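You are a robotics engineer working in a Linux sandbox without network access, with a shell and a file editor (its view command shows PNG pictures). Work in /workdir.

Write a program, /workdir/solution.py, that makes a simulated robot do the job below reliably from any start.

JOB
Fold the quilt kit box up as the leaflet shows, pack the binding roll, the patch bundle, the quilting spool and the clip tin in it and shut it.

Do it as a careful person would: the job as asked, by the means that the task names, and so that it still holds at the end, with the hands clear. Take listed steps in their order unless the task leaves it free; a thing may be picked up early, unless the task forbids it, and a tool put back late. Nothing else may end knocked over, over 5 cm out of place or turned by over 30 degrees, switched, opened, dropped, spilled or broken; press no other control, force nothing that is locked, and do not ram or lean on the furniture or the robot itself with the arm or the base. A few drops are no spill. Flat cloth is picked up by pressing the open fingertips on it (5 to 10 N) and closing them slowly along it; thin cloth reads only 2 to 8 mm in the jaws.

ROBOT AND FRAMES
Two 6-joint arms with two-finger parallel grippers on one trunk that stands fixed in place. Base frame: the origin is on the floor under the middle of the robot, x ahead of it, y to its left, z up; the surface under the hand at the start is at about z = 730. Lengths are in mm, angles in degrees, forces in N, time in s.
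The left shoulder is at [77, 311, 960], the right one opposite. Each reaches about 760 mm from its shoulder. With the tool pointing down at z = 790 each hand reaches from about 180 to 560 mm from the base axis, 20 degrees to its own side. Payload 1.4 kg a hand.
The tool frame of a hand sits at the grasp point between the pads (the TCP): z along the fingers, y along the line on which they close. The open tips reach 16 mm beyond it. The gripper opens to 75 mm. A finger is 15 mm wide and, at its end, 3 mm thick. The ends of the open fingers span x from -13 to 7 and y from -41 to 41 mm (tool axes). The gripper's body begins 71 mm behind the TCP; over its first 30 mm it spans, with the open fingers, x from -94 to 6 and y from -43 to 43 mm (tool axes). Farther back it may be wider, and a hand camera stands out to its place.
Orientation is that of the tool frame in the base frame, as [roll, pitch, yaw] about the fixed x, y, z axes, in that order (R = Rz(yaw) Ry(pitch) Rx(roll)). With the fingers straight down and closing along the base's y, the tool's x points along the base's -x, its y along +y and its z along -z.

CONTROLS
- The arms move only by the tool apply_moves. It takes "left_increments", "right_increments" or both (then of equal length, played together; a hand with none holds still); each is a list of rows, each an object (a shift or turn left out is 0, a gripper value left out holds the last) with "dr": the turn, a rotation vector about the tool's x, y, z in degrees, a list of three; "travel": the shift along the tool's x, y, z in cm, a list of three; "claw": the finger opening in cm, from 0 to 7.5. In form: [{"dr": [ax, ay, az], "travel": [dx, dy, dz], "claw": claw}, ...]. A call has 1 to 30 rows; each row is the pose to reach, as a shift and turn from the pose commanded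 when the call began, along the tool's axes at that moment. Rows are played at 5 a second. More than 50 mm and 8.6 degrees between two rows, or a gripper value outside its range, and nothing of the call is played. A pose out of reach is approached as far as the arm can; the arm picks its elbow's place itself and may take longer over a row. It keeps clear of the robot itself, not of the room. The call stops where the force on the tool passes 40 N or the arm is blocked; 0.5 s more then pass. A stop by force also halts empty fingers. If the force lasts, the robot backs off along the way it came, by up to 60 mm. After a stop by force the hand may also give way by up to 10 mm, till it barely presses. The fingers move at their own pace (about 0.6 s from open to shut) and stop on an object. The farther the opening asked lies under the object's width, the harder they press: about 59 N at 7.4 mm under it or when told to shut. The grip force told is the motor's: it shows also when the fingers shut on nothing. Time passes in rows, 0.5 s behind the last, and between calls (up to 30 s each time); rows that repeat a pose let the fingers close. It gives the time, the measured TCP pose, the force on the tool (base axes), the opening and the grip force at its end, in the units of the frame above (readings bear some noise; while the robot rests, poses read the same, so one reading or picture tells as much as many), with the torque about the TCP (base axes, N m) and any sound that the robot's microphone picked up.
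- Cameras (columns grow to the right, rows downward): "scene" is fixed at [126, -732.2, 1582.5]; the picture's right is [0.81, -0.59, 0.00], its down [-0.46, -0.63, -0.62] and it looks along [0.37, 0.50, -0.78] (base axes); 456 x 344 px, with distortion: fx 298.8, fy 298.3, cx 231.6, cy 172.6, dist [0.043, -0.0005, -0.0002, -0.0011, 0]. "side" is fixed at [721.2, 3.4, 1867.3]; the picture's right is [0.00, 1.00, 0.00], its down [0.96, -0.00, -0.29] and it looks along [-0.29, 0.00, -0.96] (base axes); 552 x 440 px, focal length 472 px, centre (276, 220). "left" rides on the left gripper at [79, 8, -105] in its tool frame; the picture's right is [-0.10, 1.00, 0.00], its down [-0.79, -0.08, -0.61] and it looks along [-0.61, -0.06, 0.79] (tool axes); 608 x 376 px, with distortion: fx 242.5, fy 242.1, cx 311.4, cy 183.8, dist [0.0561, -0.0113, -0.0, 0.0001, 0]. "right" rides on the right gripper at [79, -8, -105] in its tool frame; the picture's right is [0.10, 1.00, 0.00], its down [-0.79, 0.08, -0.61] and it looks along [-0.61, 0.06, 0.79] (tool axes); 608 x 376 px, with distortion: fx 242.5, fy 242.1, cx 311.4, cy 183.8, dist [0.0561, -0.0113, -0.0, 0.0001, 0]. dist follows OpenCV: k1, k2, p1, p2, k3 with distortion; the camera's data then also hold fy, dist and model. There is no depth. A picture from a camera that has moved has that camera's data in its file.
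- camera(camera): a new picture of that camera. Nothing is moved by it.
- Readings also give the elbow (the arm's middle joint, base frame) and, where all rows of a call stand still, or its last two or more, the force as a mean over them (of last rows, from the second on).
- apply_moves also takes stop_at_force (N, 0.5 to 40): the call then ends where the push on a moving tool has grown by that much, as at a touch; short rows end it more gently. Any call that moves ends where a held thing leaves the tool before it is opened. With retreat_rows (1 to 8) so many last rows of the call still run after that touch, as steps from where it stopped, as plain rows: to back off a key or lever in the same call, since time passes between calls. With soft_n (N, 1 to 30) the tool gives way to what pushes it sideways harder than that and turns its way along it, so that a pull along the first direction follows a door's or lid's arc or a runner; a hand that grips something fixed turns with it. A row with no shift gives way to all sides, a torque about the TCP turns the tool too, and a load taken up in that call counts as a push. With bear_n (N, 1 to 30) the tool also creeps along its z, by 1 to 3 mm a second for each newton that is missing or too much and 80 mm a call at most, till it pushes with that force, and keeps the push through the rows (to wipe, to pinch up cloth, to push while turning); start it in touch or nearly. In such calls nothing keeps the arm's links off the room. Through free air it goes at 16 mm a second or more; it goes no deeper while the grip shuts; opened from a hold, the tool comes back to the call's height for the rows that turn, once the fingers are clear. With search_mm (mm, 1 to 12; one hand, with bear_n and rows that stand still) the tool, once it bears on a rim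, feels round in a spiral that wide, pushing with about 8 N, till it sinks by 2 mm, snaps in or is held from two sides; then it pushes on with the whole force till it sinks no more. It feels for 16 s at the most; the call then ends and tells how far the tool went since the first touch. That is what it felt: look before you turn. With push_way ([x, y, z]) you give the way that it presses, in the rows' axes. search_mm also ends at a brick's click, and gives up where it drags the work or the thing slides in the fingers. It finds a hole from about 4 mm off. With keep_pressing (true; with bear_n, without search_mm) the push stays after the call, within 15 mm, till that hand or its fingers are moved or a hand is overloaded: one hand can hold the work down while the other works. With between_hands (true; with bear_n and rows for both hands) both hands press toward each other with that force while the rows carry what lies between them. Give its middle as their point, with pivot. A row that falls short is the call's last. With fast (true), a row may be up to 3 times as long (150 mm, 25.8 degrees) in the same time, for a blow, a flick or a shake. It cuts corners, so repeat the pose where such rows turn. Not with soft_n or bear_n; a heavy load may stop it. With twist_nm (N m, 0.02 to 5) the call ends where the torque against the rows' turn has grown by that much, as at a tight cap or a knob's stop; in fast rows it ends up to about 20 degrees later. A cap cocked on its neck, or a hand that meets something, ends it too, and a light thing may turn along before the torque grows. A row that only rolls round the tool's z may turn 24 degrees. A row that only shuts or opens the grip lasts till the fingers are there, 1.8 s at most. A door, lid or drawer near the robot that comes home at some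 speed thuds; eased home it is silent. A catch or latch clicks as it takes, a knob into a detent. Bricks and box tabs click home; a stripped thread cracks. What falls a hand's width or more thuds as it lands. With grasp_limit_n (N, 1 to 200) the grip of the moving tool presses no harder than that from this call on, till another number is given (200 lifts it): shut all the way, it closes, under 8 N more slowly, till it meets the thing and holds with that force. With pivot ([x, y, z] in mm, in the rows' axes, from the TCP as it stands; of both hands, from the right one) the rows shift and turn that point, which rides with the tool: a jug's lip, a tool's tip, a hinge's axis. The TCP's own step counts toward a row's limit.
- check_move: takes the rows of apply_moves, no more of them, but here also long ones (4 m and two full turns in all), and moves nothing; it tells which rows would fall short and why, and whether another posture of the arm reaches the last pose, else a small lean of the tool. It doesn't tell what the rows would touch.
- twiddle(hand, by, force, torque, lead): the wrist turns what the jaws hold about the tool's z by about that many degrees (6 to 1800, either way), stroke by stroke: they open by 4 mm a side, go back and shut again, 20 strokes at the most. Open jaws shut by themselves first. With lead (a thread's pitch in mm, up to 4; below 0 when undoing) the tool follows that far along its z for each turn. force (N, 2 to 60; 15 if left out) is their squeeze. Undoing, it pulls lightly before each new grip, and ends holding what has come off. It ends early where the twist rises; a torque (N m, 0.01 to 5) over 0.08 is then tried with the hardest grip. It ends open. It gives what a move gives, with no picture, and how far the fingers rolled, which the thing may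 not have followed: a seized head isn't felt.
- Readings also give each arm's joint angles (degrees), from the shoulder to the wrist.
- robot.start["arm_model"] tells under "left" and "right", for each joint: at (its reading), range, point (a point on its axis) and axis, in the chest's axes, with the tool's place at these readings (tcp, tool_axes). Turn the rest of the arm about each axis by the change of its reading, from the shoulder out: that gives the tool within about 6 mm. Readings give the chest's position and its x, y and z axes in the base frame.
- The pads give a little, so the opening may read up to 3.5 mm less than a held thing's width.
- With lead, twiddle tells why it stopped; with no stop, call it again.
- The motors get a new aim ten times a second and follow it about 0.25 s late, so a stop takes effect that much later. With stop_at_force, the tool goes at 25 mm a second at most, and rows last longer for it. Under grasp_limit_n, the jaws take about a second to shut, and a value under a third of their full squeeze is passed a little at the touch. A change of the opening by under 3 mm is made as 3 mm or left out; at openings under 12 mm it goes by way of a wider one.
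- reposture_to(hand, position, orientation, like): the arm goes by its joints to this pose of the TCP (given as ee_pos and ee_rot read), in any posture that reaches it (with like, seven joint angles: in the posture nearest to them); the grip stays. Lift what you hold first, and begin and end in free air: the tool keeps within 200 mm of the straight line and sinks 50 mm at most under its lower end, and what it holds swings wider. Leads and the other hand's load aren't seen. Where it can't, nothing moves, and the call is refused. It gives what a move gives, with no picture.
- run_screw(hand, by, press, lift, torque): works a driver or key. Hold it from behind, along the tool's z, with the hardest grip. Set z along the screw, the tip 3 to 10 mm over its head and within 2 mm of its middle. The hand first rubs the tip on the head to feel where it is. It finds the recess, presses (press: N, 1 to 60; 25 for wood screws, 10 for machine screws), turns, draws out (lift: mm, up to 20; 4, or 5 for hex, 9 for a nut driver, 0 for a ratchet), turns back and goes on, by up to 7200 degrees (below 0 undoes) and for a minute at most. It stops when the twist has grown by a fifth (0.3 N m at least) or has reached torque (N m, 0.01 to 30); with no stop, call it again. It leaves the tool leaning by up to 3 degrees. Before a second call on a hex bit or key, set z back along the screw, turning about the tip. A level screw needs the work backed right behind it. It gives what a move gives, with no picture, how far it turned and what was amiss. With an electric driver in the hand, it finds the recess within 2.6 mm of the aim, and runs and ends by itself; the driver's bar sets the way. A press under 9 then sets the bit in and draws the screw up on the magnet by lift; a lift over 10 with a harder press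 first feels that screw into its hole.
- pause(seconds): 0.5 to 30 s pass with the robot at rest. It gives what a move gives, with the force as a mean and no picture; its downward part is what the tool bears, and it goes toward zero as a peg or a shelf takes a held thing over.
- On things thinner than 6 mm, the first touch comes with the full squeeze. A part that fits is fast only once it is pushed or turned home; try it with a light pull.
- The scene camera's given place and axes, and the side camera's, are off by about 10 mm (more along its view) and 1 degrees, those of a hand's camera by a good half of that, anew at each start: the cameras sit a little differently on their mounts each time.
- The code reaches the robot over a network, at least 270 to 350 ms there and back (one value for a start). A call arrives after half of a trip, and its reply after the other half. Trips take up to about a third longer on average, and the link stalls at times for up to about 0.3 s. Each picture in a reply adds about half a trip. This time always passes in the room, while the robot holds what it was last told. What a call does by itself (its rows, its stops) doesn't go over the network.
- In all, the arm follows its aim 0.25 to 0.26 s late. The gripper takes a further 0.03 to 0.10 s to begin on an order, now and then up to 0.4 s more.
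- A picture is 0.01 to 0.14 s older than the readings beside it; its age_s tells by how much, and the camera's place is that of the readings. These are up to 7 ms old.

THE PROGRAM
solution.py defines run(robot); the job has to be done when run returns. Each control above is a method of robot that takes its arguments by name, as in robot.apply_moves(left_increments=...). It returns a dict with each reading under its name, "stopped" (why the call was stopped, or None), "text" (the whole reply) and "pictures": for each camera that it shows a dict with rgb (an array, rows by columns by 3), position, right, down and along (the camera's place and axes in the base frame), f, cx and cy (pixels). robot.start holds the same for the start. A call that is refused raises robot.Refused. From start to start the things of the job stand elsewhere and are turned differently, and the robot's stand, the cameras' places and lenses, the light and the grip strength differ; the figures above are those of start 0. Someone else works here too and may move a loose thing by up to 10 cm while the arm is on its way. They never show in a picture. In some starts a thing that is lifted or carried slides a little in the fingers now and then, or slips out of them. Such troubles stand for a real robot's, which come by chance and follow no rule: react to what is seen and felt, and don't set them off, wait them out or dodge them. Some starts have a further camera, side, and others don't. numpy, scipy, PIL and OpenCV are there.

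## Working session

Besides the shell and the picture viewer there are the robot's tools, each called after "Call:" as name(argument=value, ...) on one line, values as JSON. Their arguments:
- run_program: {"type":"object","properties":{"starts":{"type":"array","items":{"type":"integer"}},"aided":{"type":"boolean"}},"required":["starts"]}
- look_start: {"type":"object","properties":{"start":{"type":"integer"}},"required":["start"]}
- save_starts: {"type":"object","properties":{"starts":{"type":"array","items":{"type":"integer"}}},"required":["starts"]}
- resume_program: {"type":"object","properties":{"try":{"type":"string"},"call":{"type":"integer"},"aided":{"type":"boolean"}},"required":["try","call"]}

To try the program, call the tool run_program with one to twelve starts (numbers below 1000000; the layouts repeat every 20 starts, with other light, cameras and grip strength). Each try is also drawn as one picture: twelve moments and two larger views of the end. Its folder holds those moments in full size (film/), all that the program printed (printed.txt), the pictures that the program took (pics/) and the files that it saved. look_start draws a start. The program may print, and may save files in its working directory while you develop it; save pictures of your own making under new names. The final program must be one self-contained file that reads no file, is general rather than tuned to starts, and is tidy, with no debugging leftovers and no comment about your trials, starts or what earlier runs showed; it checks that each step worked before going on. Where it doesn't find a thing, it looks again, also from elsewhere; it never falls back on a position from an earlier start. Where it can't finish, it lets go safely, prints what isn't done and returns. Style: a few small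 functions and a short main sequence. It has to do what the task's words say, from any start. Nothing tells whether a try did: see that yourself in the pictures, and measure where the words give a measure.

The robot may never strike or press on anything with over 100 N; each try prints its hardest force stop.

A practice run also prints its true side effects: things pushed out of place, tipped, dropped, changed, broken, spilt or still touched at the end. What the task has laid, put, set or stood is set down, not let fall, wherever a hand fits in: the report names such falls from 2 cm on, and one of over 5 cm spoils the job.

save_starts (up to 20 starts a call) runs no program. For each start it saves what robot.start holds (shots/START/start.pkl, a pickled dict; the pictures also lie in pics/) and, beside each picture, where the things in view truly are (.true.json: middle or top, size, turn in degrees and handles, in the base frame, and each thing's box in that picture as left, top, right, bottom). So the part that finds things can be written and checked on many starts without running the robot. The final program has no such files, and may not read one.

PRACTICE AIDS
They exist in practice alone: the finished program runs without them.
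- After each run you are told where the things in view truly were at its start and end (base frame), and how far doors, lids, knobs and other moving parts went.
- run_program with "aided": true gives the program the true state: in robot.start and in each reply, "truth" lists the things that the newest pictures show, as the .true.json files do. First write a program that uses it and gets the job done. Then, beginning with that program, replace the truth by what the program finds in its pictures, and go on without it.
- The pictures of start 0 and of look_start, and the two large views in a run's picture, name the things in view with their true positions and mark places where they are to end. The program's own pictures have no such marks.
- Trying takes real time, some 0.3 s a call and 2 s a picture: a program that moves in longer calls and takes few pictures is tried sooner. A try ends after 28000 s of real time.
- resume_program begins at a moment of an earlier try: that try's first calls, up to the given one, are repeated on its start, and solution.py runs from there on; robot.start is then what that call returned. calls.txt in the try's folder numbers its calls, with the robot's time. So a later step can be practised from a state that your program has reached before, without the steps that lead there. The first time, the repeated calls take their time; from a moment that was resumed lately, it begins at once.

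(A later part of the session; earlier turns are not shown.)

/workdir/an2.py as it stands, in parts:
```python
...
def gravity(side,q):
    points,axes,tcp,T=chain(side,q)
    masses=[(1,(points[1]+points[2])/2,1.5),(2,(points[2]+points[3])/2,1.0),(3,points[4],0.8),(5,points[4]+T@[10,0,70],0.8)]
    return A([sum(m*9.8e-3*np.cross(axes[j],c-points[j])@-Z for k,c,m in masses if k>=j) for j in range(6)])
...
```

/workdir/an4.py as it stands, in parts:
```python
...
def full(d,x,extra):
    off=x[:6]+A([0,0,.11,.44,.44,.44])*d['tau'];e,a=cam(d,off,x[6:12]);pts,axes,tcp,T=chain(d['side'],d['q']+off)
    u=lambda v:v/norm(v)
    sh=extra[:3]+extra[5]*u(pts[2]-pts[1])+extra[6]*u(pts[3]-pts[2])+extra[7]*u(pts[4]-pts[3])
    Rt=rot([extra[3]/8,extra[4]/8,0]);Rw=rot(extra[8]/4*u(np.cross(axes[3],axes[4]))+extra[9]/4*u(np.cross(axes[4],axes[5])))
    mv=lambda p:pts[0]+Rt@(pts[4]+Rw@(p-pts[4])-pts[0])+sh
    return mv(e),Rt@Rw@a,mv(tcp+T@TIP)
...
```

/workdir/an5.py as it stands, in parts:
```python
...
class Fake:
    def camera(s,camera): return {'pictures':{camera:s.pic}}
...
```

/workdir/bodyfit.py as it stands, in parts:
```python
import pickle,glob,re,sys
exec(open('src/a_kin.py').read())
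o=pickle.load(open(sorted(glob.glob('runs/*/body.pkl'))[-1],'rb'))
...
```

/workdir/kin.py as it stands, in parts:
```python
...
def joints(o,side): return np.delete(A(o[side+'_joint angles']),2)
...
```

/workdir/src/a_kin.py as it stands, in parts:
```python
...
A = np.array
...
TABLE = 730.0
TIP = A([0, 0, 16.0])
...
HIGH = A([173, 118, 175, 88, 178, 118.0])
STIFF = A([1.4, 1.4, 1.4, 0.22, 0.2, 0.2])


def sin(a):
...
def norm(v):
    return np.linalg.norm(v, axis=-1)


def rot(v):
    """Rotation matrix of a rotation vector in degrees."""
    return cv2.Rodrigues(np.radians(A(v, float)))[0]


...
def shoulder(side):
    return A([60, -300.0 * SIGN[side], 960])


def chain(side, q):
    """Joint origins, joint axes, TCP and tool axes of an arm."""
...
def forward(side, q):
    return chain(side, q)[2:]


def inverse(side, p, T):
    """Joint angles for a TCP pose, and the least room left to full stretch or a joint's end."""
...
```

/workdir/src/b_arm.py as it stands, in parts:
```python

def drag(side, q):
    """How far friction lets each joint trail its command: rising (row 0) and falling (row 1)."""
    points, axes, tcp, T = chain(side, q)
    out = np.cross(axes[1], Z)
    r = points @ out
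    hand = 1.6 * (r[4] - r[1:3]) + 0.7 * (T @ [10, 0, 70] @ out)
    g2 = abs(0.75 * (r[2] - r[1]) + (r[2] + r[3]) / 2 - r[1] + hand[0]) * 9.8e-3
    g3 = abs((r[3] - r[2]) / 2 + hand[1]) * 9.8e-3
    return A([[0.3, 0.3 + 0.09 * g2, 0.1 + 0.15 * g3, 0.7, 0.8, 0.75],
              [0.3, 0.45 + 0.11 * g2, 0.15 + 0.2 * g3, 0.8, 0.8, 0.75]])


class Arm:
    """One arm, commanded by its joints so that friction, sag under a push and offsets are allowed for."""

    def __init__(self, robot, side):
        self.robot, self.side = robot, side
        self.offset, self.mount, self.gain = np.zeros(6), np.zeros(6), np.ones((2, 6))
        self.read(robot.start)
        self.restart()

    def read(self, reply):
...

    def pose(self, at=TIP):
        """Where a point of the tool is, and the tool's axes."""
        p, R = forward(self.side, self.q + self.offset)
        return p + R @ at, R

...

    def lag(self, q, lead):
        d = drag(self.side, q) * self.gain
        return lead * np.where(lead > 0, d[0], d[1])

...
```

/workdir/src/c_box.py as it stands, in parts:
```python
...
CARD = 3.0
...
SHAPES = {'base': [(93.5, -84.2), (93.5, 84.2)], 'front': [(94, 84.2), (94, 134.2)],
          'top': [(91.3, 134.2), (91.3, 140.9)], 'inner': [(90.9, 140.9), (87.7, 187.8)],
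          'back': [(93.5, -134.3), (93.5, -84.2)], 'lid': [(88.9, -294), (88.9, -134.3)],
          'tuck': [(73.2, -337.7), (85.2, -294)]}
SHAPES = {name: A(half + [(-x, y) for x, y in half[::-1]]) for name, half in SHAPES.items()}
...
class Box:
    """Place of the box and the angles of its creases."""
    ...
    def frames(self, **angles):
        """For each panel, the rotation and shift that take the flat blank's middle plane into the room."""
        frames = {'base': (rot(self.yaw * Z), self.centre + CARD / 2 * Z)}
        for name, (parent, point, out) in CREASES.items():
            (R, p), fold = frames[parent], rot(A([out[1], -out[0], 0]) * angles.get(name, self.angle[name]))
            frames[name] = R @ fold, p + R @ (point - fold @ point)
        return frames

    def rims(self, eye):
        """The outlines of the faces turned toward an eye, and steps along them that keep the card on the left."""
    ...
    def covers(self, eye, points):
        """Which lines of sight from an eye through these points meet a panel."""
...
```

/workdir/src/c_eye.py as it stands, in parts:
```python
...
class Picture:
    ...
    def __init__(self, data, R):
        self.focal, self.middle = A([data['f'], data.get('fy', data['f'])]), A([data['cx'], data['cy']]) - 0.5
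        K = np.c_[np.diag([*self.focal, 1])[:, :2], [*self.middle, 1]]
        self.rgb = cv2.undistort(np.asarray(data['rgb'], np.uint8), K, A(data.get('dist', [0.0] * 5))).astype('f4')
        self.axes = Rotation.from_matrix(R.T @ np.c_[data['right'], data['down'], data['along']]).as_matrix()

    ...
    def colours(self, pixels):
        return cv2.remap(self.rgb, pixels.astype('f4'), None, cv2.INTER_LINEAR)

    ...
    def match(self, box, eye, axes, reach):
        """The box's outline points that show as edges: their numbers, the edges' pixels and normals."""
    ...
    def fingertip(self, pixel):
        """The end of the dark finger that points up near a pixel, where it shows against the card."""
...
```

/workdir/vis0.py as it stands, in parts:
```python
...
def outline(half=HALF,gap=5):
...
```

```bash
cd /workdir && cat src/c_box.py src/c_eye.py src/c_world.py
```

```text
# The blank lying flat, y toward its front wall: each panel's parent, a point of its crease, its outward way.
CARD = 3.0
CREASES = {'front': ('base', 84.2 * Y, Y), 'top': ('front', 134.2 * Y, Y), 'inner': ('top', 140.9 * Y, Y),
           'back': ('base', -84.2 * Y, -Y), 'lid': ('back', -134.3 * Y, -Y), 'tuck': ('lid', -294 * Y, -Y)}
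SHAPES = {'base': [(93.5, -84.2), (93.5, 84.2)], 'front': [(94, 84.2), (94, 134.2)],
          'top': [(91.3, 134.2), (91.3, 140.9)], 'inner': [(90.9, 140.9), (87.7, 187.8)],
          'back': [(93.5, -134.3), (93.5, -84.2)], 'lid': [(88.9, -294), (88.9, -134.3)],
          'tuck': [(73.2, -337.7), (85.2, -294)]}
SHAPES = {name: A(half + [(-x, y) for x, y in half[::-1]]) for name, half in SHAPES.items()}
for mark, sign in (('-', -1), ('+', 1)):
    CREASES['side' + mark] = ('base', 93.5 * sign * X, sign * X)
    CREASES['front ear' + mark] = ('side' + mark, A([118 * sign, 80.8, 0]), Y)
    CREASES['back ear' + mark] = ('side' + mark, A([118 * sign, -80.8, 0]), -Y)
    CREASES['wing' + mark] = ('lid', A([88.9 * sign, -230, 0]), sign * X)
    for name, shape in {'side': [(93.5, -80.8), (144, -80.8), (144, 80.8), (93.5, 80.8)],
                        'front ear': [(96.7, 80.8), (142.5, 80.8), (142, 120), (131.7, 139.5), (96.7, 139.5)],
                        'back ear': [(96.7, -140.3), (132.3, -140.3), (142, -120.8), (142.5, -80.8), (96.7, -80.8)],
                        'wing': [(88.9, -288.7), (131.5, -272.5), (131.5, -187.7), (115, -159.7), (103, -148),
                                 (88.9, -142)]}.items():
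        SHAPES[name + mark] = A(shape)[::sign] * [sign, 1]


def rim(shape, gap=7):
    """Points along a panel's outline, each with the outline's direction."""
    points = []
    for a, b in zip(shape, np.roll(shape, -1, 0)):
        n = int(norm(b - a) / gap)
        points += [[*(a + (b - a) * (i + 0.5) / n), 0, *((b - a) / norm(b - a)), 0] for i in range(n)]
    return A(points)


RIMS = {name: rim(shape) for name, shape in SHAPES.items()}
RIMS['inner'][:, 1] += 3.5 * (RIMS['inner'][:, 1] > 187) * (abs(abs(RIMS['inner'][:, 0]) - 51.5) < 16.5)


class Box:
    """Place of the box and the angles of its creases."""

    def __init__(self, centre, yaw, angles=np.zeros(len(CREASES))):
        self.centre, self.yaw, self.angle = A([centre[0], centre[1], TABLE]), yaw, dict(zip(CREASES, angles))

    def way(self, v):
        return rot(self.yaw * Z) @ v

    def __call__(self, x, y, z):
        return self.centre + self.way([x, y, z])

    def frames(self, **angles):
        """For each panel, the rotation and shift that take the flat blank's middle plane into the room."""
        frames = {'base': (rot(self.yaw * Z), self.centre + CARD / 2 * Z)}
        for name, (parent, point, out) in CREASES.items():
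            (R, p), fold = frames[parent], rot(A([out[1], -out[0], 0]) * angles.get(name, self.angle[name]))
            frames[name] = R @ fold, p + R @ (point - fold @ point)
        return frames

    def rims(self, eye):
        """The outlines of the faces turned toward an eye, and steps along them that keep the card on the left."""
        points, steps = [], []
        for name, (R, p) in self.frames().items():
            face = np.sign((eye - p) @ R[:, 2])
            points.append(p + (RIMS[name][:, :3] + face * CARD / 2 * Z) @ R.T)
            steps.append(face * RIMS[name][:, 3:] @ R.T)
        return np.vstack(points), np.vstack(steps)

    def covers(self, eye, points):
        """Which lines of sight from an eye through these points meet a panel."""
        met = np.zeros(len(points), bool)
        for name, (R, p) in self.frames().items():
            e, rays, shape = (eye - p) @ R, (points - eye) @ R, SHAPES[name]
            k = (np.sign(e[2]) * CARD / 2 - e[2]) / (rays[:, 2] + 1e-9)
            d, edge = (e + k[:, None] * rays)[:, None, :2] - shape, np.roll(shape, -1, 0) - shape
            met |= (edge[:, 0] * d[..., 1] > edge[:, 1] * d[..., 0]).all(1) & (k > 0)
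        return met


LENS = {'right': A([79, -8, -105.0]), 'left': A([79, 8, -105.0])}


class Picture:
    """A hand camera's picture without distortion, and how that camera is said to sit on its tool."""

    def __init__(self, data, R):
        self.focal, self.middle = A([data['f'], data.get('fy', data['f'])]), A([data['cx'], data['cy']]) - 0.5
        K = np.c_[np.diag([*self.focal, 1])[:, :2], [*self.middle, 1]]
        self.rgb = cv2.undistort(np.asarray(data['rgb'], np.uint8), K, A(data.get('dist', [0.0] * 5))).astype('f4')
        self.axes = Rotation.from_matrix(R.T @ np.c_[data['right'], data['down'], data['along']]).as_matrix()

    def pixels(self, points, eye, axes):
        v = (points - eye) @ axes
        return v[..., :2] / np.maximum(v[..., 2:], 1) * self.focal + self.middle

    def colours(self, pixels):
        return cv2.remap(self.rgb, pixels.astype('f4'), None, cv2.INTER_LINEAR)

    def edges(self, pixels, normals, reach):
        """How far along its normal from each pixel the card ends, and whether it does within reach."""
        s = np.arange(-reach - 4, reach + 4.1, 0.5)
        line = self.colours(pixels[:, None] + normals[:, None] * s[:, None])
        red, inner, outer, s = line[..., 0], line[:, :-16], line[:, 16:], s[8:-8]
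        drop = red[:, 6:-10] - red[:, 10:-6]
        fits = (abs(inner[..., 1] / (inner[..., 0] + 1) - 1) < 0.14) & (inner[..., 2] > 0.7 * inner[..., 0])
        fits &= (drop > 0.2 * inner[..., 0]) & (inner[..., 0] > 60) & (outer[..., 1] > 0)
        if reach > 3:
            fits &= (outer[..., 1] * inner[..., 0] > 1.2 * outer[..., 0] * inner[..., 1])
        score = drop * fits * (1 - 0.4 * abs(s) / reach)
        best, rows = score.argmax(1), np.arange(len(pixels))
        near = np.clip(best[:, None] + np.arange(-3, 4), 0, len(s) - 1)
        weight = drop[rows[:, None], near].clip(0.01) ** 2
        return (weight * s[near]).sum(1) / weight.sum(1), (score[rows, best] > 0) & (abs(s[best]) < reach)

    def match(self, box, eye, axes, reach):
        """The box's outline points that show as edges: their numbers, the edges' pixels and normals."""
        points, steps = box.rims(eye)
        pixels = self.pixels(points, eye, axes)
        along = self.pixels(points + steps, eye, axes) - pixels
        normals = along[:, ::-1] * [-1, 1] / (norm(along)[:, None] + 1e-9)
        shift, found = self.edges(pixels, normals, reach)
        beyond = points + normals @ axes[:, :2].T * (1.5 if reach <= 3 else 8)
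        found &= ((points - eye) @ axes[:, 2] > 40) & ~box.covers(eye, beyond)
        return np.flatnonzero(found), (pixels + shift[:, None] * normals)[found], normals[found]

    def fingertip(self, pixel):
        """The end of the dark finger that points up near a pixel, where it shows against the card."""
        u, v = np.round(pixel).astype(int)
        red = self.rgb[v - 45:v + 45, u - 40:u + 41, 0]
        finger = np.percentile(red[-8:], 10)
        count, labels, stats, _ = cv2.connectedComponentsWithStats((red < 1.45 * finger + 8).astype('u1'), connectivity=4)
        label = np.bincount(labels[-1], minlength=count + 1)[1:].argmax() + 1
        top = stats[min(label, count - 1), cv2.CC_STAT_TOP]
        columns = np.flatnonzero(labels[top] == label)
        if not (6 < top < 75 and 0 < len(columns) < 7 and 8 < columns.mean() < 72):
            return None
        left = int(columns.mean()) - 7
        patch = red[top - 5:top + 6, left:left + 16]
        ground = np.median(patch[:3])
        if patch[:3].min() < max(0.85 * ground, 2.2 * finger) or patch[:, [0, -1]].min() < 0.75 * ground:
            return None
        dark = ((ground - patch) / (ground - finger)).clip(0, 1)
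        dark[dark < 0.15] = 0
        middle = dark[4:9].sum(0) @ np.arange(16) / dark[4:9].sum()
        height = dark[:, int(middle):int(middle) + 2].max(1).sum()
        return A([u - 40 + left + middle, v - 45 + top + 5.5 - height])

    def fingertips(self, opening):
        """The ends of the wide open fingers in the tool's frame, each with its pixel."""
        ends = [A([5.6, way * 39.6, 16]) for way in (-1, 1) if opening > 74.4]
        pairs = [(end, self.fingertip(self.pixels(end, self.lens, self.axes))) for end in ends]
        return [pair for pair in pairs if pair[1] is not None]


ARM_DOUBT = A([0.6, 0.8, 0.6, 2.2, 1.5, 2.5, 8, 4, 4, 0.2, 0.5, 5, 4, 7, 0.4, 0.4, 0.4])
SHAKE = A([0.7, 0.7, 0.7, 0.12, 0.12, 0.12])
PARTS = {'right': slice(17, 34), 'left': slice(34, 51)}


class World:
    """One running estimate of the box's place, its creases' angles and the errors of both arms and their cameras."""

    def __init__(self, robot):
        self.robot, self.right, self.left = robot, Arm(robot, 'right'), Arm(robot, 'left')
        self.x = np.r_[420.0, -190, -12, np.zeros(48)]
        self.P = np.diag(np.r_[100, 100, 30, np.full(14, 0.1), ARM_DOUBT, ARM_DOUBT] ** 2)

    @property
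    def box(self):
        return Box(self.x[:2], self.x[2], self.x[3:17])

    def expect(self, crease, angle, doubt=10):
        i = 3 + list(CREASES).index(crease)
        self.x[i], self.P[i], self.P[:, i] = angle, 0, 0
        self.P[i, i] = doubt ** 2

    def loosen(self, mm=8, to=None):
        """Allow for the box having slid, or having been led to a new place."""
        self.P[:3, :3] += np.diag([mm, mm, mm / 4]) ** 2
        if to:
            self.x[:3] = *to.centre[:2], to.yaw

    def camera(self, arm, picture, x):
        error = x[PARTS[arm.side]]
        eye, R = arm.pose(picture.lens + error[11:14], error)
        shake = x[51:] if len(x) > 51 else np.zeros(6)
        return eye + shake[:3], rot(shake[3:]) @ R @ rot(error[14:]) @ picture.axes

    def fit(self, arm, picture, start, P, reaches):
        """The estimate that best joins what was known with the edges and fingertips in a picture."""
        prior, tips = np.r_[start, np.zeros(6)], picture.fingertips(arm.opening)
        x, known = prior, np.linalg.inv(block_diag(P, np.diag(SHAKE ** 2)))
        for reach in reaches:
            eye, axes = self.camera(arm, picture, x)
            index, pixels, normals = picture.outline(Box(x[:2], x[2], x[3:17]), eye, axes, 8 if reach > 3 else 1.5)
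            if len(index) < 20:
                return None
            shift, found = picture.edges(pixels, normals, reach)
            index, edges, normals = index[found], (pixels + shift[:, None] * normals)[found], normals[found]

            def misses(x):
                mount = x[PARTS[arm.side]][11:]
                points = Box(x[:2], x[2], x[3:17]).rims(eye)[0][index]
                off = picture.pixels(points, *self.camera(arm, picture, x)) - edges
                ends = [picture.pixels(p, picture.lens + mount[:3], rot(mount[3:]) @ picture.axes) - uv for p, uv in tips]
                return np.concatenate([(off * normals).sum(1), *ends])

            miss, J, scale = misses(x), np.zeros((len(edges) + 2 * len(tips), 57)), max(reach / 4, 0.8)
            for i in np.r_[:17, PARTS[arm.side], 51:57]:
                J[:, i] = (misses(x + 0.01 * np.eye(57)[i]) - miss) / 0.01
            step, weight = np.zeros(57), np.full(len(miss), 0.3 / scale ** 2)
            for _ in range(6):
                information = known + J.T * weight @ J
                step = np.linalg.solve(information, known @ (prior - x) - J.T * weight @ miss)
                weight = 1 / (scale ** 2 + (miss + J @ step) ** 2)
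            x = x + step
        borne, denied = picture.agreement(Box(x[:2], x[2], x[3:17]), *self.camera(arm, picture, x))
        return x[:51], np.linalg.inv(information)[:51, :51], borne, denied

    def look(self, arm, wide=False):
        """Bring the estimate up to date with a picture from a hand. False where it doesn't show the box."""
        picture = Picture(self.robot.camera(camera=arm.side)['pictures'][arm.side], *forward(arm.side, arm.q))
        self.picture = picture
        for anew in (False, True)[wide:]:
            x, P = self.x.copy(), self.P.copy()
            if anew:
                x[:3] = picture.search(self.box, *self.camera(arm, picture, x), range(-48, 49, 4))
                P[:3, :3] += np.diag([40, 40, 10]) ** 2
            result = self.fit(arm, picture, x, P, (36, 20, 10, 5, 3, 3))
            seen(self, arm, picture, result)
            if result and result[2] >= 30 and result[3] < 0.2 * result[2]:
                self.x, self.P = result[:2]
                self.right.error, self.left.error = self.x[PARTS['right']], self.x[PARTS['left']]
                return True
        return False
```

```bash
cd /workdir && cat src/d_fold.py src/e_walls.py src/x_dev.py && cat an5.py && cat mk.sh p.sh
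```

```text
WIDTH = {'side': 50.5, 'wing': 42.6, 'tuck': 43.7, 'inner': 46.9}


class Crease:
    """Tool poses about a crease that lies on the table: one finger inside it, the other beyond its flap."""

    def __init__(self, box, flap, along, hand):
        _, point, out = CREASES[flap]
        self.out, self.hand = box.way(out), hand
        self.axis = np.cross(self.out, Z)
        self.point = box(*point) + CARD * Z + along * self.axis
        self.width = WIDTH[flap.strip('+-')]

    def axes(self, roll):
        y = self.hand * self.out
        return rot(self.axis * roll) @ np.c_[np.cross(Z, y), y, -Z]

    def inner_tip(self, opening):
        return TIP - self.hand * opening / 2 * Y

    def most_roll(self, arm, p, at, most):
        return next((roll for roll in range(most, 10, -2) if arm.solve(p, self.axes(roll), at)[1] > 3), 10)


def travel(arm, p, R, over=90, at=TIP, **options):
    """Go up, across and to the place above a point."""
    p0, R0 = arm.aim(at)
    up = max(TABLE + over - p0[2], 0) * Z
    arm.move((p0 + up, R0), (A([p[0], p[1], max(TABLE + over, p[2])]), R), at=at, step=45, turn=7.5, hold=0,
             free=True, **options)


def pinch(arm, c, force):
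    """Press one fingertip on a flap's root and close the other on its edge."""
    wide, root = c.width + 11, c.point - 4 * c.out
    travel(arm, root, c.axes(-3), 55, c.inner_tip(wide), claw=wide, grasp_limit_n=200)
    arm.move((root + 8 * Z, c.axes(-3)), at=c.inner_tip(wide), step=20, free=True)
    arm.settle()
    arm.move((root, c.axes(-3)), (root, c.axes(-3), -18 * Z), at=c.inner_tip(wide), step=3)
    arm.move((root, c.axes(-3), -18 * Z - 2 * c.out), at=c.inner_tip(c.width), claw=c.width - 24, hold=6, grasp_limit_n=force)
    state(arm, 'pinch', c.inner_tip(arm.opening))


def tip_up(arm, c, most):
    """Roll the hand about the pinched flap's root, and let the flap go."""
    wide, root, push = c.width + 11, c.point - 4 * c.out, arm.push
    for roll in np.linspace(0, c.most_roll(arm, root, c.inner_tip(arm.opening), most), 4)[1:]:
        if arm.squeeze < 2 or not arm.move((root, c.axes(roll), push), at=c.inner_tip(arm.opening), turn=3, hold=0):
            break
    state(arm, f'roll {roll:.0f}', c.inner_tip(arm.opening))
    arm.move((root, arm.aim()[1], push / 3, wide), (root + 10 * Z, c.axes(0), 0, wide), at=c.inner_tip, hold=0, grasp_limit_n=200)


def clamp(arm, c):
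    """Shut on a pinched flap, rising so that its edge stays put on the pad and the tips end clear of the crease."""
    start = np.degrees(np.arccos(min((arm.opening + 1) / c.width, 0.94)))
    deep, root = c.width * sin(start), c.point - 2 * c.out
    arm.move((root, c.axes(0), -3 * Z), at=c.inner_tip(arm.opening))
    arm.move(*[(root + (c.width * sin(a) - deep) * Z, c.axes(0), -2 * Z, deep * cos(a) / sin(a))
               for a in np.linspace(start, 90, 8)[1:]], at=c.inner_tip, hold=4, grasp_limit_n=60)
    state(arm, f'clamp {start:.0f}')
    return 1 < arm.opening < 6


def overbend(arm, c):
    """Bend a flap held by its faces so far that it springs back to about upright."""
    hinge = c.point - CARD / 2 * Z
    at = TIP + (arm.pose()[0] - hinge)[2] * Z
    arm.move((hinge + Z, c.axes(0)), at=at, step=15, turn=3)
    state(arm, 'dragged', at)
    top = c.most_roll(arm, hinge, at, 58)
    arm.move((hinge, c.axes(15), -3 * Z), (hinge, c.axes(top), -4 * Z), at=at, turn=4)
    state(arm, f'bend {top}', at)
    arm.move((hinge, c.axes(0), -2 * Z), (hinge, c.axes(-10)), at=at, hold=0)
    arm.grip(30)
    arm.move((hinge + 50 * Z, c.axes(-10)), at=at)
    state(arm, 'done')


def raise_flap(arm, box, flap, along, hand, goal=None):
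    for k in range(7):
        c = Crease(true_box(), flap, along, hand)
        pinch(arm, c, 14 if k else 10)
        if k < 2 or arm.opening > 0.89 * c.width:
            tip_up(arm, c, 48 if k else 28)
        elif clamp(arm, c):
            overbend(arm, Crease(goal or true_box(), flap, along, hand))
            return True
    return False


def leaning(arm, box, p, sideways, outward=0):
    """Tool axes square to the box, the tip swung along its y and as little along its x as reach allows."""
    for out in range(outward, 45, 3):
        R = rot(box.way(-out * Y)) @ rot(box.way(sideways * X)) @ tool(box.yaw)
        if arm.solve(p, R)[1] > 12 or norm((p - shoulder(arm.side))[:2]) < 400:
            break
    return R


def hold(arm, p, R, force=16):
    """Press on the card with the shut fingers."""
    travel(arm, p, R, claw=0, grasp_limit_n=30)
    arm.move((p + 7 * Z, R), step=25, free=True)
    arm.settle(2)
    arm.move((p, R), (p, R, -force * Z), step=4)


def let_go(arm, up=90):
    p, R = arm.aim()
    arm.move((p, R), (p + up * Z, R), hold=0)


def fold_ear(arm, box, ear):
    """Sweep an ear round with the shut fingers."""
    _, point, out = CREASES[ear]
    end, hand = out[1], np.sign(point[0])
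    start = box(146 if hand > 0 else -162, end * 116, 27)
    R = leaning(arm, box, start, 15 if end > 0 else 0, 18 if hand > 0 else 0)
    stops = [(box(hand * (100 - 42 * sin(a)), end * (83 + 42 * cos(a)), 27), R,
              box.way([-hand * cos(a), -end * sin(a), 0]) * min(a / 60 + 0.3, 1.5)) for a in range(0, 141, 20)]
    travel(arm, start, R, claw=0, grasp_limit_n=30)
    arm.move((start, R), step=20, free=True)
    arm.move(*stops, hold=2)
    state(arm, ear)
    arm.move(stops[-3][:2], (stops[-3][0] + 60 * Z, R), hold=0)
    state(arm, 'done')


import pickle
np.set_printoptions(precision=1,suppress=True,linewidth=170)
LOG=[];TRUTH={}
NAMES={'front wall':'front','wall top':'top','inner wall':'inner','back wall':'back','lid':'lid','lid flap':'tuck'}
for a_,b_ in (('right','-'),('left','+')): NAMES.update({a_+' side':'side'+b_,a_+' front ear':'front ear'+b_,a_+' back ear':'back ear'+b_,a_+' lid wing':'wing'+b_})
def take(o):
    for t in o.get('truth') or []: TRUTH[NAMES.get(t['name'][14:],t['name']) if t['name'].startswith('quilt kit box') else t['name']]=dict(t,time=o.get('clock',0))
def note(arm):
    o=arm.reply;take(o);LOG.append(dict(side=arm.side,cmd=arm.cmd,goal=arm.goal,o={k:v for k,v in o.items() if k!='pictures'}))
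    ex=[l[:230] for l in o['text'].split('\n') if not l.startswith(('clock','left_','right_','chest','left joints','right joints','stops so far'))]
    if ex: print('!',len(LOG),arm.side,ex)
CAL={8:dict(right=[-0.29,0.29,0.1,-0.11,0.68,1.46,7.56,-5.45,-1.23,-0.02,-0.59,0.14],left=[-0.11,-0.14,0.96,-0.32,0.17,2.79,5.1,-8.34,8.41,0.35,-0.66,0.12]),
7:dict(right=[-1.18,-0.38,1.51,-1.29,-1.88,0.75,-4.66,-0.32,3.74,0.45,0.36,0.02],left=[-0.54,0.83,-0.52,1.28,-0.23,1.86,3.96,1.71,-6.64,-0.61,-0.19,-0.09]),
16:dict(right=[-0.77,0.78,-1.24,1.93,-0.53,0.25,1.7,-3.45,0.92,0.29,0.17,0.07],left=[0.65,-0.3,1.62,-2.01,1.51,0.9,0.05,-7.38,4.06,-0.58,-0.41,0.13])}
def arms(robot,s):
    out=[];take(robot.start)
    for side in ('right','left'):
        a=Arm(robot,side);a.offset=A(CAL[s][side][:6]);a.mount=A(CAL[s][side][6:]);out.append(a)
    return out
def true_box():
    t=TRUTH['quilt kit box'];b=Box(t['centre'],t['yaw']%360-180);M=[0];Q=[complex(*t['centre'][:2])];ys=[b.yaw]
    for k in CREASES:
        if k in TRUTH:
            e=TRUTH[k];b.angle[k]=e['now']
            if e['time']==t['time'] and k in('side+','side-','front','back','top','inner','lid','tuck'): ys.append((atan(e['axis'][1],e['axis'][0])-b.yaw+45)%90-45+b.yaw)
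    b.yaw=np.mean(ys);return b
SAID={}
def angles():
    ch=[k for k in CREASES if k in TRUTH and abs(TRUTH[k]['now']-SAID.get(k,0))>1.5]
    for k in ch: SAID[k]=TRUTH[k]['now']
    return ' '.join(f"{k}={SAID[k]:.0f}" for k in ch)
def where(arm,at=TIP):
    b=true_box();return rot(-b.yaw*Z)@(arm.pose(at)[0]-b.centre)
def state(arm,msg='',at=TIP):
    t=TRUTH['quilt kit box'];b=true_box()
    print(len(LOG),msg,arm.side[0],where(arm,at),'F',rot(-b.yaw*Z)@arm.reply[arm.side+'_force'],'w',arm.opening,'g',arm.squeeze,angles(),*[int(v) for v in t['centre']],round(b.yaw,1),t['tilt'] or '')
def run(robot):
    import sys
    out=sys.stdout;sys.stdout=open('out.txt','w')
    try: main(robot)
    finally: pickle.dump(LOG,open('log.pkl','wb'));sys.stdout.close();sys.stdout=out
import pickle,sys,glob,time
for f in sorted(glob.glob('/workdir/src/[a-c]_*.py')): exec(open(f).read())
np.set_printoptions(precision=1,suppress=True,linewidth=170)
class Fake:
    def camera(s,camera): return {'pictures':{camera:s.pic}}
def Arm_init(s,robot,side): s.side=side;s.error=np.zeros(17)
Arm.__init__=Arm_init
def seen(w,arm,pic,r): print(r and r[2:] and (int(r[2]),int(r[3])),end='')
for st in (13,16,15):
    D=pickle.load(open(f'/tmp/D{st}.pkl','rb'));rb=Fake();w=World(rb);first=True
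    for side in SIGN:
        arm=getattr(w,side);S=[d for d in D if d['side']==side and d['tag']=='free'];t=time.time()
        if side=='left': w.loosen(10)
        for n,d in enumerate(S[:6]):
            arm.q,arm.cmd,arm.opening,rb.pic=d['q'],d['cmd'],d['w'],d['pic'];ok=w.look(arm,first);first&=not ok
        print('\n',st,side,arm.error,'box',w.x[:3],d['box'][0][:2],round(d['box'][1],1),round(time.time()-t))
        E=[]
        for d in S[6:]:
            m=d['m']
            if not m: continue
            arm.q,arm.cmd=d['q'],d['cmd'];P=Picture(d['pic'],*forward(side,d['q']));e,a=w.camera(arm,P,w.x);tip=arm.pose()[0]
            true=rot(-d['box'][1]*Z)@(m['eye']+m['axes']@a.T@(tip-e)-d['box'][0]);E.append(true-rot(-w.x[2]*Z)@(tip-w.box.centre))
        print('  tip error mean',np.mean(E,0),'rms',np.sqrt(np.mean(A(E)**2,0)))
#!/bin/bash
cd /workdir; (cat src/[a-x]_*.py; cat) > solution.py; python3 -m py_compile solution.py
#!/bin/bash
# print latest run's output compactly
d=$(ls -d /workdir/runs/* | tail -${3:-1} | head -1); echo $d; sed -e 's/  */ /g; s/\[ /[/g' $d/out.txt | cut -c1-${2:-150} | sed -n "${1:-1,200}p"
```

```bash
cd /workdir && python3 - <<'EOF'
import re
s=open('src/a_kin.py').read()
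s=s.replace("STIFF = A([1.4, 1.4, 1.4, 0.22, 0.2, 0.2])\n","STIFF = A([1.4, 1.4, 1.4, 0.22, 0.2, 0.2])\nFLEX = A([0, 0, 0.11, 0.44, 0.44, 0.44])\n")
open('src/a_kin.py','w').write(s)

s=open('src/b_arm.py').read()
i=s.index('def drag(');j=s.index('class Arm:')
s=s[:i]+'''def gravity(side, q):
    """Torques that the arm's own weight puts on its joints."""
    points, axes, _, T = chain(side, q)
    masses = ((1, 1.5, points[1:3].mean(0)), (2, 1.0, points[2:4].mean(0)), (3, 0.8, points[4]),
              (5, 0.8, points[4] + T @ [10, 0, 70]))
    return sum(-9.8e-3 * kg * np.cross(axes, at - points)[:, 2] * (np.arange(6) <= link) for link, kg, at in masses)


def drag(side, q):
    """How far friction lets each joint trail its command: rising (row 0) and falling (row 1)."""
    g2, g3 = abs(gravity(side, q)[1:3])
    return A([[0.3, 0.3 + 0.09 * g2, 0.1 + 0.15 * g3, 0.7, 0.8, 0.75],
              [0.3, 0.45 + 0.11 * g2, 0.15 + 0.2 * g3, 0.8, 0.8, 0.75]])


'''+s[j:]
s=s.replace('''    """One arm, commanded by its joints so that friction, sag under a push and offsets are allowed for."""''',
'''    """One arm, commanded by its joints so that friction, sag under a push and its errors are allowed for.

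    The errors: six joint offsets, the shift and lean of its foot, the shift and turn of its camera.
    """''')
s=s.replace("self.offset, self.mount, self.gain = np.zeros(6), np.zeros(6), np.ones((2, 6))","self.error, self.gain = np.zeros(17), np.ones((2, 6))")
i=s.index('    def pose(');j=s.index('    def lag(')
s=s[:i]+'''    def place(self, q, at, error):
        p, R = forward(self.side, q + error[:6] + FLEX * gravity(self.side, q))
        foot, lean = shoulder(self.side), rot([*error[9:11], 0])
        return foot + error[6:9] + lean @ (p + R @ at - foot), lean @ R

    def pose(self, at=TIP, error=None):
        """Where a point of the tool is, and the tool's axes."""
        return self.place(self.q - 0.12 * (self.cmd - self.q), at, self.error if error is None else error)

    def aim(self, at=TIP):
        """Where a point of the tool was last sent, and the tool's axes."""
        return self.place(self.goal, at, self.error)

    def solve(self, p, R, at=TIP):
        """Joint readings that bring a point of the tool to a place, and the room left to the joints' ends."""
        foot, lean = shoulder(self.side), rot([*self.error[9:11], 0])
        q = inverse(self.side, foot + (p - R @ at - foot - self.error[6:9]) @ lean, lean.T @ R)
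        return q[0] - self.error[:6] - FLEX * gravity(self.side, q[0]), q[1]

'''+s[j:]
s=s.replace('q + self.offset','q + self.error[:6]')
open('src/b_arm.py','w').write(s)

s=open('src/c_eye.py').read()
s=s.replace('''LENS = {'right': A([79, -8, -105.0]), 'left': A([79, 8, -105.0])}


''','')
s=s.replace('def __init__(self, data, R):','def __init__(self, data, p, R):')
s=s.replace('''data['along']]).as_matrix()
''','''data['along']]).as_matrix()
        self.lens = (A(data['position']) - p) @ R
''')
s=s.replace('''    def edges(self''','''    def kinds(self, pixels):
        """1 where pixels show card, -1 where they show the table."""
        r, g, b = np.moveaxis(self.colours(pixels), -1, 0)
        return 1 * ((abs(g - r) < 0.14 * r) & (b > 0.7 * r) & (r > 80)) - ((g > 1.2 * r) & (g > 1.04 * b) & (g > 25))

    def edges(self''')
i=s.index('    def match(');j=s.index('    def fingertip(')
s=s[:i]+'''    def outline(self, box, eye, axes, gap):
        """The box's rim points with no card just beyond them: their numbers, pixels and outward normals."""
        points, steps = box.rims(eye)
        pixels = self.pixels(points, eye, axes)
        along = self.pixels(points + steps, eye, axes) - pixels
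        normals = along[:, ::-1] * [-1, 1] / (norm(along)[:, None] + 1e-9)
        free = ((points - eye) @ axes[:, 2] > 40) & (abs(pixels - self.middle) < self.middle).all(1)
        free &= ~box.covers(eye, points + normals @ axes[:, :2].T * gap)
        return np.flatnonzero(free), pixels[free], normals[free]

    def agreement(self, box, eye, axes):
        """How many outline points the picture bears out, and how many it denies."""
        _, pixels, normals = self.outline(box, eye, axes, 8)
        if not len(pixels):
            return 0, 0
        inside, outside = self.kinds(pixels[:, None] + normals[:, None] * A([[-3], [3]])).T
        return ((inside > 0) & (outside < 0)).sum(), (inside * outside > 0).sum()

    def search(self, box, eye, axes, turns):
        """The place and turn, out of all on the table, at which the box's outline covers most card."""
        corner, cell = box.centre[:2] - 520, 4
        grid = np.dstack([*np.mgrid[:260, :260] * cell + corner[:, None, None], np.full((260, 260), TABLE + CARD)])
        seen = self.kinds(self.pixels(grid, eye, axes)).astype('f4')
        best = -np.inf, None
        for turn in turns:
            shape = np.zeros((200, 200), 'u1')
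            for name, (R, p) in Box(box.centre, box.yaw + turn, box.angle.values()).frames().items():
                points = p + np.c_[SHAPES[name], SHAPES[name][:, 0] * 0] @ R.T
                points += (points - eye) * (points[:, 2:] - TABLE - CARD) / (eye[2] - points[:, 2:])
                cv2.fillPoly(shape, [np.round((points - box.centre)[:, 1::-1] / cell + 100).astype('i4')], 1)
            wide = cv2.dilate(shape, np.ones((9, 9), 'u1'))
            band = wide - cv2.erode(shape, np.ones((9, 9), 'u1'))
            score = cv2.matchTemplate(np.pad(seen, 25), (2.0 * shape - 1).astype('f4') * band, cv2.TM_CCORR)
            at = A(np.unravel_index(score.argmax(), score.shape))
            best = max(best, (score.max(), [*(corner + (at + 75) * cell), box.yaw + turn]))
        return best[1]

'''+s[j:]
s=s.replace("Box(box.centre, box.yaw + turn, box.angle.values())","Box(box.centre, box.yaw + turn, list(box.angle.values()))")
open('src/c_eye.py','w').write(s)
EOF
python3 an5.py
```

```text
(108, 15)(96, 3)(71, 6)(84, 4)(128, 7)(104, 3)
 13 right [-0.1   0.1   0.06  2.28 -0.33 -4.69  0.17 -0.05  0.91  0.09 -0.25 -3.98  1.6  13.4   0.3  -0.16 -0.08] box [ 448.84 -176.03   10.2 ] [ 462. -176.] 9.8 1
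  tip error mean [0.58 0.44 0.15] rms [1.06 1.29 0.77]
(32, 4)(49, 7)(59, 11)(1, 26)(1, 26)(80, 6)(34, 8)(34, 8)
 13 left [ 0.14  0.71 -0.13  0.53 -0.02  1.87 -2.77 -0.16  1.72  0.23 -0.82 -1.55 -3.79 -0.09 -0.12  0.47 -0.06] box [ 456.01 -175.21    9.28] [ 467. -173.] 9.8 2
  tip error mean [-0.64 -0.25  0.  ] rms [0.89 0.68 0.78]
(72, 3)(141, 7)(88, 3)(86, 4)(99, 9)(86, 4)
 16 right [-0.02  0.5  -0.59  1.18 -0.45  0.96  0.03 -0.    1.37  0.01 -0.17  1.69 -3.77 -1.41  0.24  0.16 -0.1 ] box [ 425.7  -165.75   -3.97] [ 431. -170.] -4.0 1
  tip error mean [ 0.36  0.44 -0.  ] rms [0.94 1.03 0.5 ]
(87, 5)(110, 8)(48, 14)(44, 15)(90, 8)(122, 7)(148, 6)
 16 left [ 0.32  0.93 -0.34 -1.69  0.91  0.93 -4.21  0.21  3.19  0.09 -0.75 -0.25 -5.48  5.33 -0.28 -0.26  0.38] box [ 436.77 -167.91   -4.5 ] [ 437. -167.] -4.0 2
  tip error mean [ 0.01  0.01 -0.4 ] rms [0.64 1.24 0.9 ]
(73, 3)(132, 3)(88, 3)(84, 4)(93, 7)(93, 4)
 15 right [ 0.03  0.67 -0.35 -1.39  1.75 -0.43 -0.07  0.    1.46 -0.03 -0.71  6.5   3.3  -8.52 -0.37  0.08  0.28] box [ 435.14 -162.08   -3.69] [ 430. -160.] -3.5 1
  tip error mean [0.61 0.63 0.41] rms [1.1  1.14 0.83]
(8, 27)(2, 78)(47, 6)(59, 3)(80, 5)(59, 1)(52, 2)
 15 left [-0.09  0.45 -0.21  2.85  1.07  3.65  3.61 -0.66 -1.62 -0.   -0.45  1.34 -3.21  3.04 -0.08  0.37 -0.27] box [ 425.46 -156.35   -3.58] [ 434. -158.] -4.0 2
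  tip error mean [-0.57  0.02  0.01] rms [1.33 1.49 0.95]
```

```bash
cd /workdir && ls runs/038_start16 | head -20; sed -n '/^def main/,$p' solution.py; cat main.txt
```

```text
cal.pkl
calls.txt
film
film.png
log.pkl
out.txt
pics
printed.txt
solution.py
def main(robot):
    R,L=arms(robot,16);rng=np.random.default_rng(2);out=[]
    for a in (R,L): a.offset*=0
    b=true_box()
    G=A([b(x,y,0) for x in (-140,0,140) for y in (-330,-250,-170,-80,0,80,180)])
    def snap(arm,tag):
        o=robot.camera(camera=arm.side);out.append(dict(side=arm.side,q=arm.q,cmd=arm.cmd,pic=o['pictures'][arm.side],tag=tag,F=arm.reply[arm.side+'_force'],w=arm.opening,push=arm.push,box=(true_box().centre,true_box().yaw)))
    for arm,other in ((R,L),(L,R)):
        travel(other,A([260,-480.*SIGN[other.side],950]),tool(0),200);n=0
        while n<22:
            s=SIGN[arm.side];p=A([rng.uniform(230,min(b.centre[0]+70,520)),b.centre[1]+(rng.uniform(-230,170) if s>0 else rng.uniform(0,260)),rng.uniform(775,900)])
            h=atan(*(p-shoulder(arm.side))[1::-1]);T=tool(h+rng.uniform(-100,100),rng.uniform(0,48),h+rng.uniform(-75,75)+180*(rng.random()<.2))
            c=p+T@[79,0,-121];v=(G-c)@T@rot([0,-37.7,0]);seen=(v[:,2]>0)&(abs(v[:,1])<1.2*v[:,2])&(v[:,0]<.75*v[:,2])&(v[:,0]>-.3*v[:,2])
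            low=min((p+T@d)[2] for d in ([100,0,-121],[-94,43,-87],[-94,-43,-87],[-92,60,-66],[-92,-60,-66]))
            if arm.solve(p,T)[1]<8 or body(arm.side,p,T)<25 or seen.sum()<9 or low<790 or (p+T@[-94,0,-87])[0]>b.centre[0]+170: continue
            n+=1;travel(arm,p,T,130,claw=75);arm.move((p,T),hold=2,free=True);snap(arm,'free')
        for p,T in ([(b(-60,-20,3),tool(0)),(b(-80,-20,3),tool(-80)),(b(-40,-60,3),tool(0,30,90)),(b(40,0,3),tool(-70,35,20))] if arm is R else
                    [(b(-70,150,3),tool(0)),(b(-40,40,3),tool(20,35,-70)),(b(-40,170,3),tool(0,45,-90)),(b(-60,90,3),tool(10,15,-70))]):
            if arm.solve(p,T)[1]<4: continue
            travel(arm,p,T,100,claw=0,grasp_limit_n=30);arm.move((p+20*Z,T),free=True);arm.settle();snap(arm,'above')
            for f in (3,8,14,22): arm.move((p,T,-f*Z),step=4,hold=3);snap(arm,f'press')
            let_go(arm,20);snap(arm,'after')
    pickle.dump(out,open('cal.pkl','wb'))
def main(robot):
    R,L=arms(robot,16)
    L.move((A([250,400,950.]),tool(0)))
    b=true_box()
    if not raise_flap(R,b,'side-',-20,1,Box([395,b.centre[1]],0)): return
    if not raise_flap(R,b,'side+',20,-1): return
    for k in range(3):
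        c=Crease(true_box(),'inner',-25,1);pinch(R,c,14 if k else 10);tip_up(R,c,45 if k else 28)
    travel(R,true_box()(0,-60,0),tool(0));state(R,'pre')
    b=true_box();p=b(0,168,3)
    hold(L,p,leaning(L,b,p,-40));state(L,'hold')
    for ear in ('back ear-','back ear+','front ear+','front ear-'):
        fold_ear(R,true_box(),ear)
    let_go(L);state(L,'end')
```

```bash
cd /workdir && ls runs/033_start16 runs/031_start16; sed -n '/^def state/,$p' runs/033_start16/solution.py 2>/dev/null | head -70; echo; sed -n '/^def run/,$p' runs/031_start16/solution.py 2>/dev/null | head -60; cat truthlib.py mont.py
```

```text
runs/031_start16:
calls.txt
film
film.png
log.pkl
out.txt
pics
printed.txt
solution.py

runs/033_start16:
calls.txt
film
film.png
log.pkl
out.txt
printed.txt
solution.py
def state(arm,msg='',at=TIP):
    t=TRUTH['quilt kit box'];b=true_box()
    print(len(LOG),msg,arm.side[0],where(arm,at),'F',rot(-b.yaw*Z)@arm.reply[arm.side+'_force'],'w',arm.opening,'g',arm.squeeze,angles(),*[int(v) for v in t['centre']],round(b.yaw,1),t['tilt'] or '')
def run(robot):
    import sys
    out=sys.stdout;sys.stdout=open('out.txt','w')
    try: main(robot)
    finally: pickle.dump(LOG,open('log.pkl','wb'));sys.stdout.close();sys.stdout=out
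def slant(arm,points,toward,least,yaw=None):
    yaw=toward-90*SIGN[arm.side] if yaw is None else yaw
    for t in range(least,60,3):
        R=tool(yaw,t,toward)
        if min(arm.solve(p,R)[1] for p in points)>12: break
    print('slant',t,toward,yaw)
    return R
def sweep(arm,b,ear,most,toward,least,yaw=None):
    _,point,out=CREASES[ear];end,hand=out[1],np.sign(point[0])
    As=[-40]+list(range(-15,most+1,15))
    P=[b(hand*(102-(46-max(a,0)/25)*sin(a)),end*(82+(46-max(a,0)/25)*cos(max(a,0))),13+15*np.clip(a/80,0,1)) for a in As]
    T=slant(arm,P,toward,least,yaw)
    travel(arm,P[0],T,claw=0,grasp_limit_n=30);arm.move((P[0],T),step=20,free=True);arm.settle(2);state(arm,'start')
    for a,p in list(zip(As,P))[1:]:
        arm.move((p,T,b.way([-hand*cos(a),-end*sin(a),0])*np.clip(a/60+.3,0,1.5)),hold=0)
        if a%30==0: state(arm,f'a{a}')
    arm.move((P[-4],T),(P[-4]+60*Z,T));state(arm,'up')
def main(robot):
    R,L=arms(robot,16)
    b=true_box();state(R,'s')
    R.move((b(0,-180,100),tool(0)))
    p=b(0,40,3);hold(L,p,slant(L,[p],-70,35));state(L,'hold')
    sweep(R,true_box(),'back ear+',150,90,15,-70)
    sweep(R,true_box(),'back ear-',150,90,15,-60)
    let_go(L);L.move((b(0,160,120),L.aim()[1]))
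    b=true_box();p=b(0,-40,3);hold(R,p,slant(R,[p],90,30));state(R,'hold')
    sweep(L,true_box(),'front ear+',120,-55,20)
    sweep(L,true_box(),'front ear-',120,-50,20)
    let_go(R);state(R,'end')

def run(robot):
    import sys
    out=sys.stdout;sys.stdout=open('out.txt','w')
    try: main(robot)
    finally: pickle.dump(LOG,open('log.pkl','wb'));sys.stdout.close();sys.stdout=out
def main(robot):
    R,L=arms(robot,16)
    L.move((A([250,400,950.]),tool(0)))
    b=true_box()
    if not raise_flap(R,b,'side-',-20,1,Box([395,b.centre[1]],0)): return
    if not raise_flap(R,b,'side+',20,-1): return
    for k in range(3):
        c=Crease(true_box(),'inner',-25,1);pinch(R,c,14 if k else 10);tip_up(R,c,45 if k else 28)
    travel(R,true_box()(0,-60,0),tool(0));state(R,'pre')
    b=true_box();p=b(0,168,3)
    hold(L,p,leaning(L,b,p,-40));state(L,'hold')
    for ear in ('back ear-','back ear+','front ear+','front ear-'):
        fold_ear(R,true_box(),ear)
    let_go(L);state(L,'end')
import json,glob
def truth(s):
    T={}
    for f in glob.glob(f'/workdir/shots/{s}/**/*.true.json',recursive=True):
        d=json.load(open(f))
        for t in (d if isinstance(d,list) else d.get('things',d.get('truth'))): T[t['name']]=t
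    return T
import cv2,sys,numpy as np
def mont(files,cols,scale=1,out='m.png'):
    ims=[cv2.imread(f) if isinstance(f,str) else f for f in files]
    ims=[cv2.resize(i,None,fx=scale,fy=scale,interpolation=cv2.INTER_CUBIC if scale>1 else cv2.INTER_AREA) for i in ims]
    h=max(i.shape[0] for i in ims);w=max(i.shape[1] for i in ims)
    rows=(len(ims)+cols-1)//cols
    M=np.zeros((rows*h,cols*w,3),np.uint8)
    for k,i in enumerate(ims): M[k//cols*h:k//cols*h+i.shape[0],k%cols*w:k%cols*w+i.shape[1]]=i
    cv2.imwrite(out,M)
if __name__=='__main__':
    mont(sys.argv[4:],int(sys.argv[2]),float(sys.argv[3]),sys.argv[1])
```

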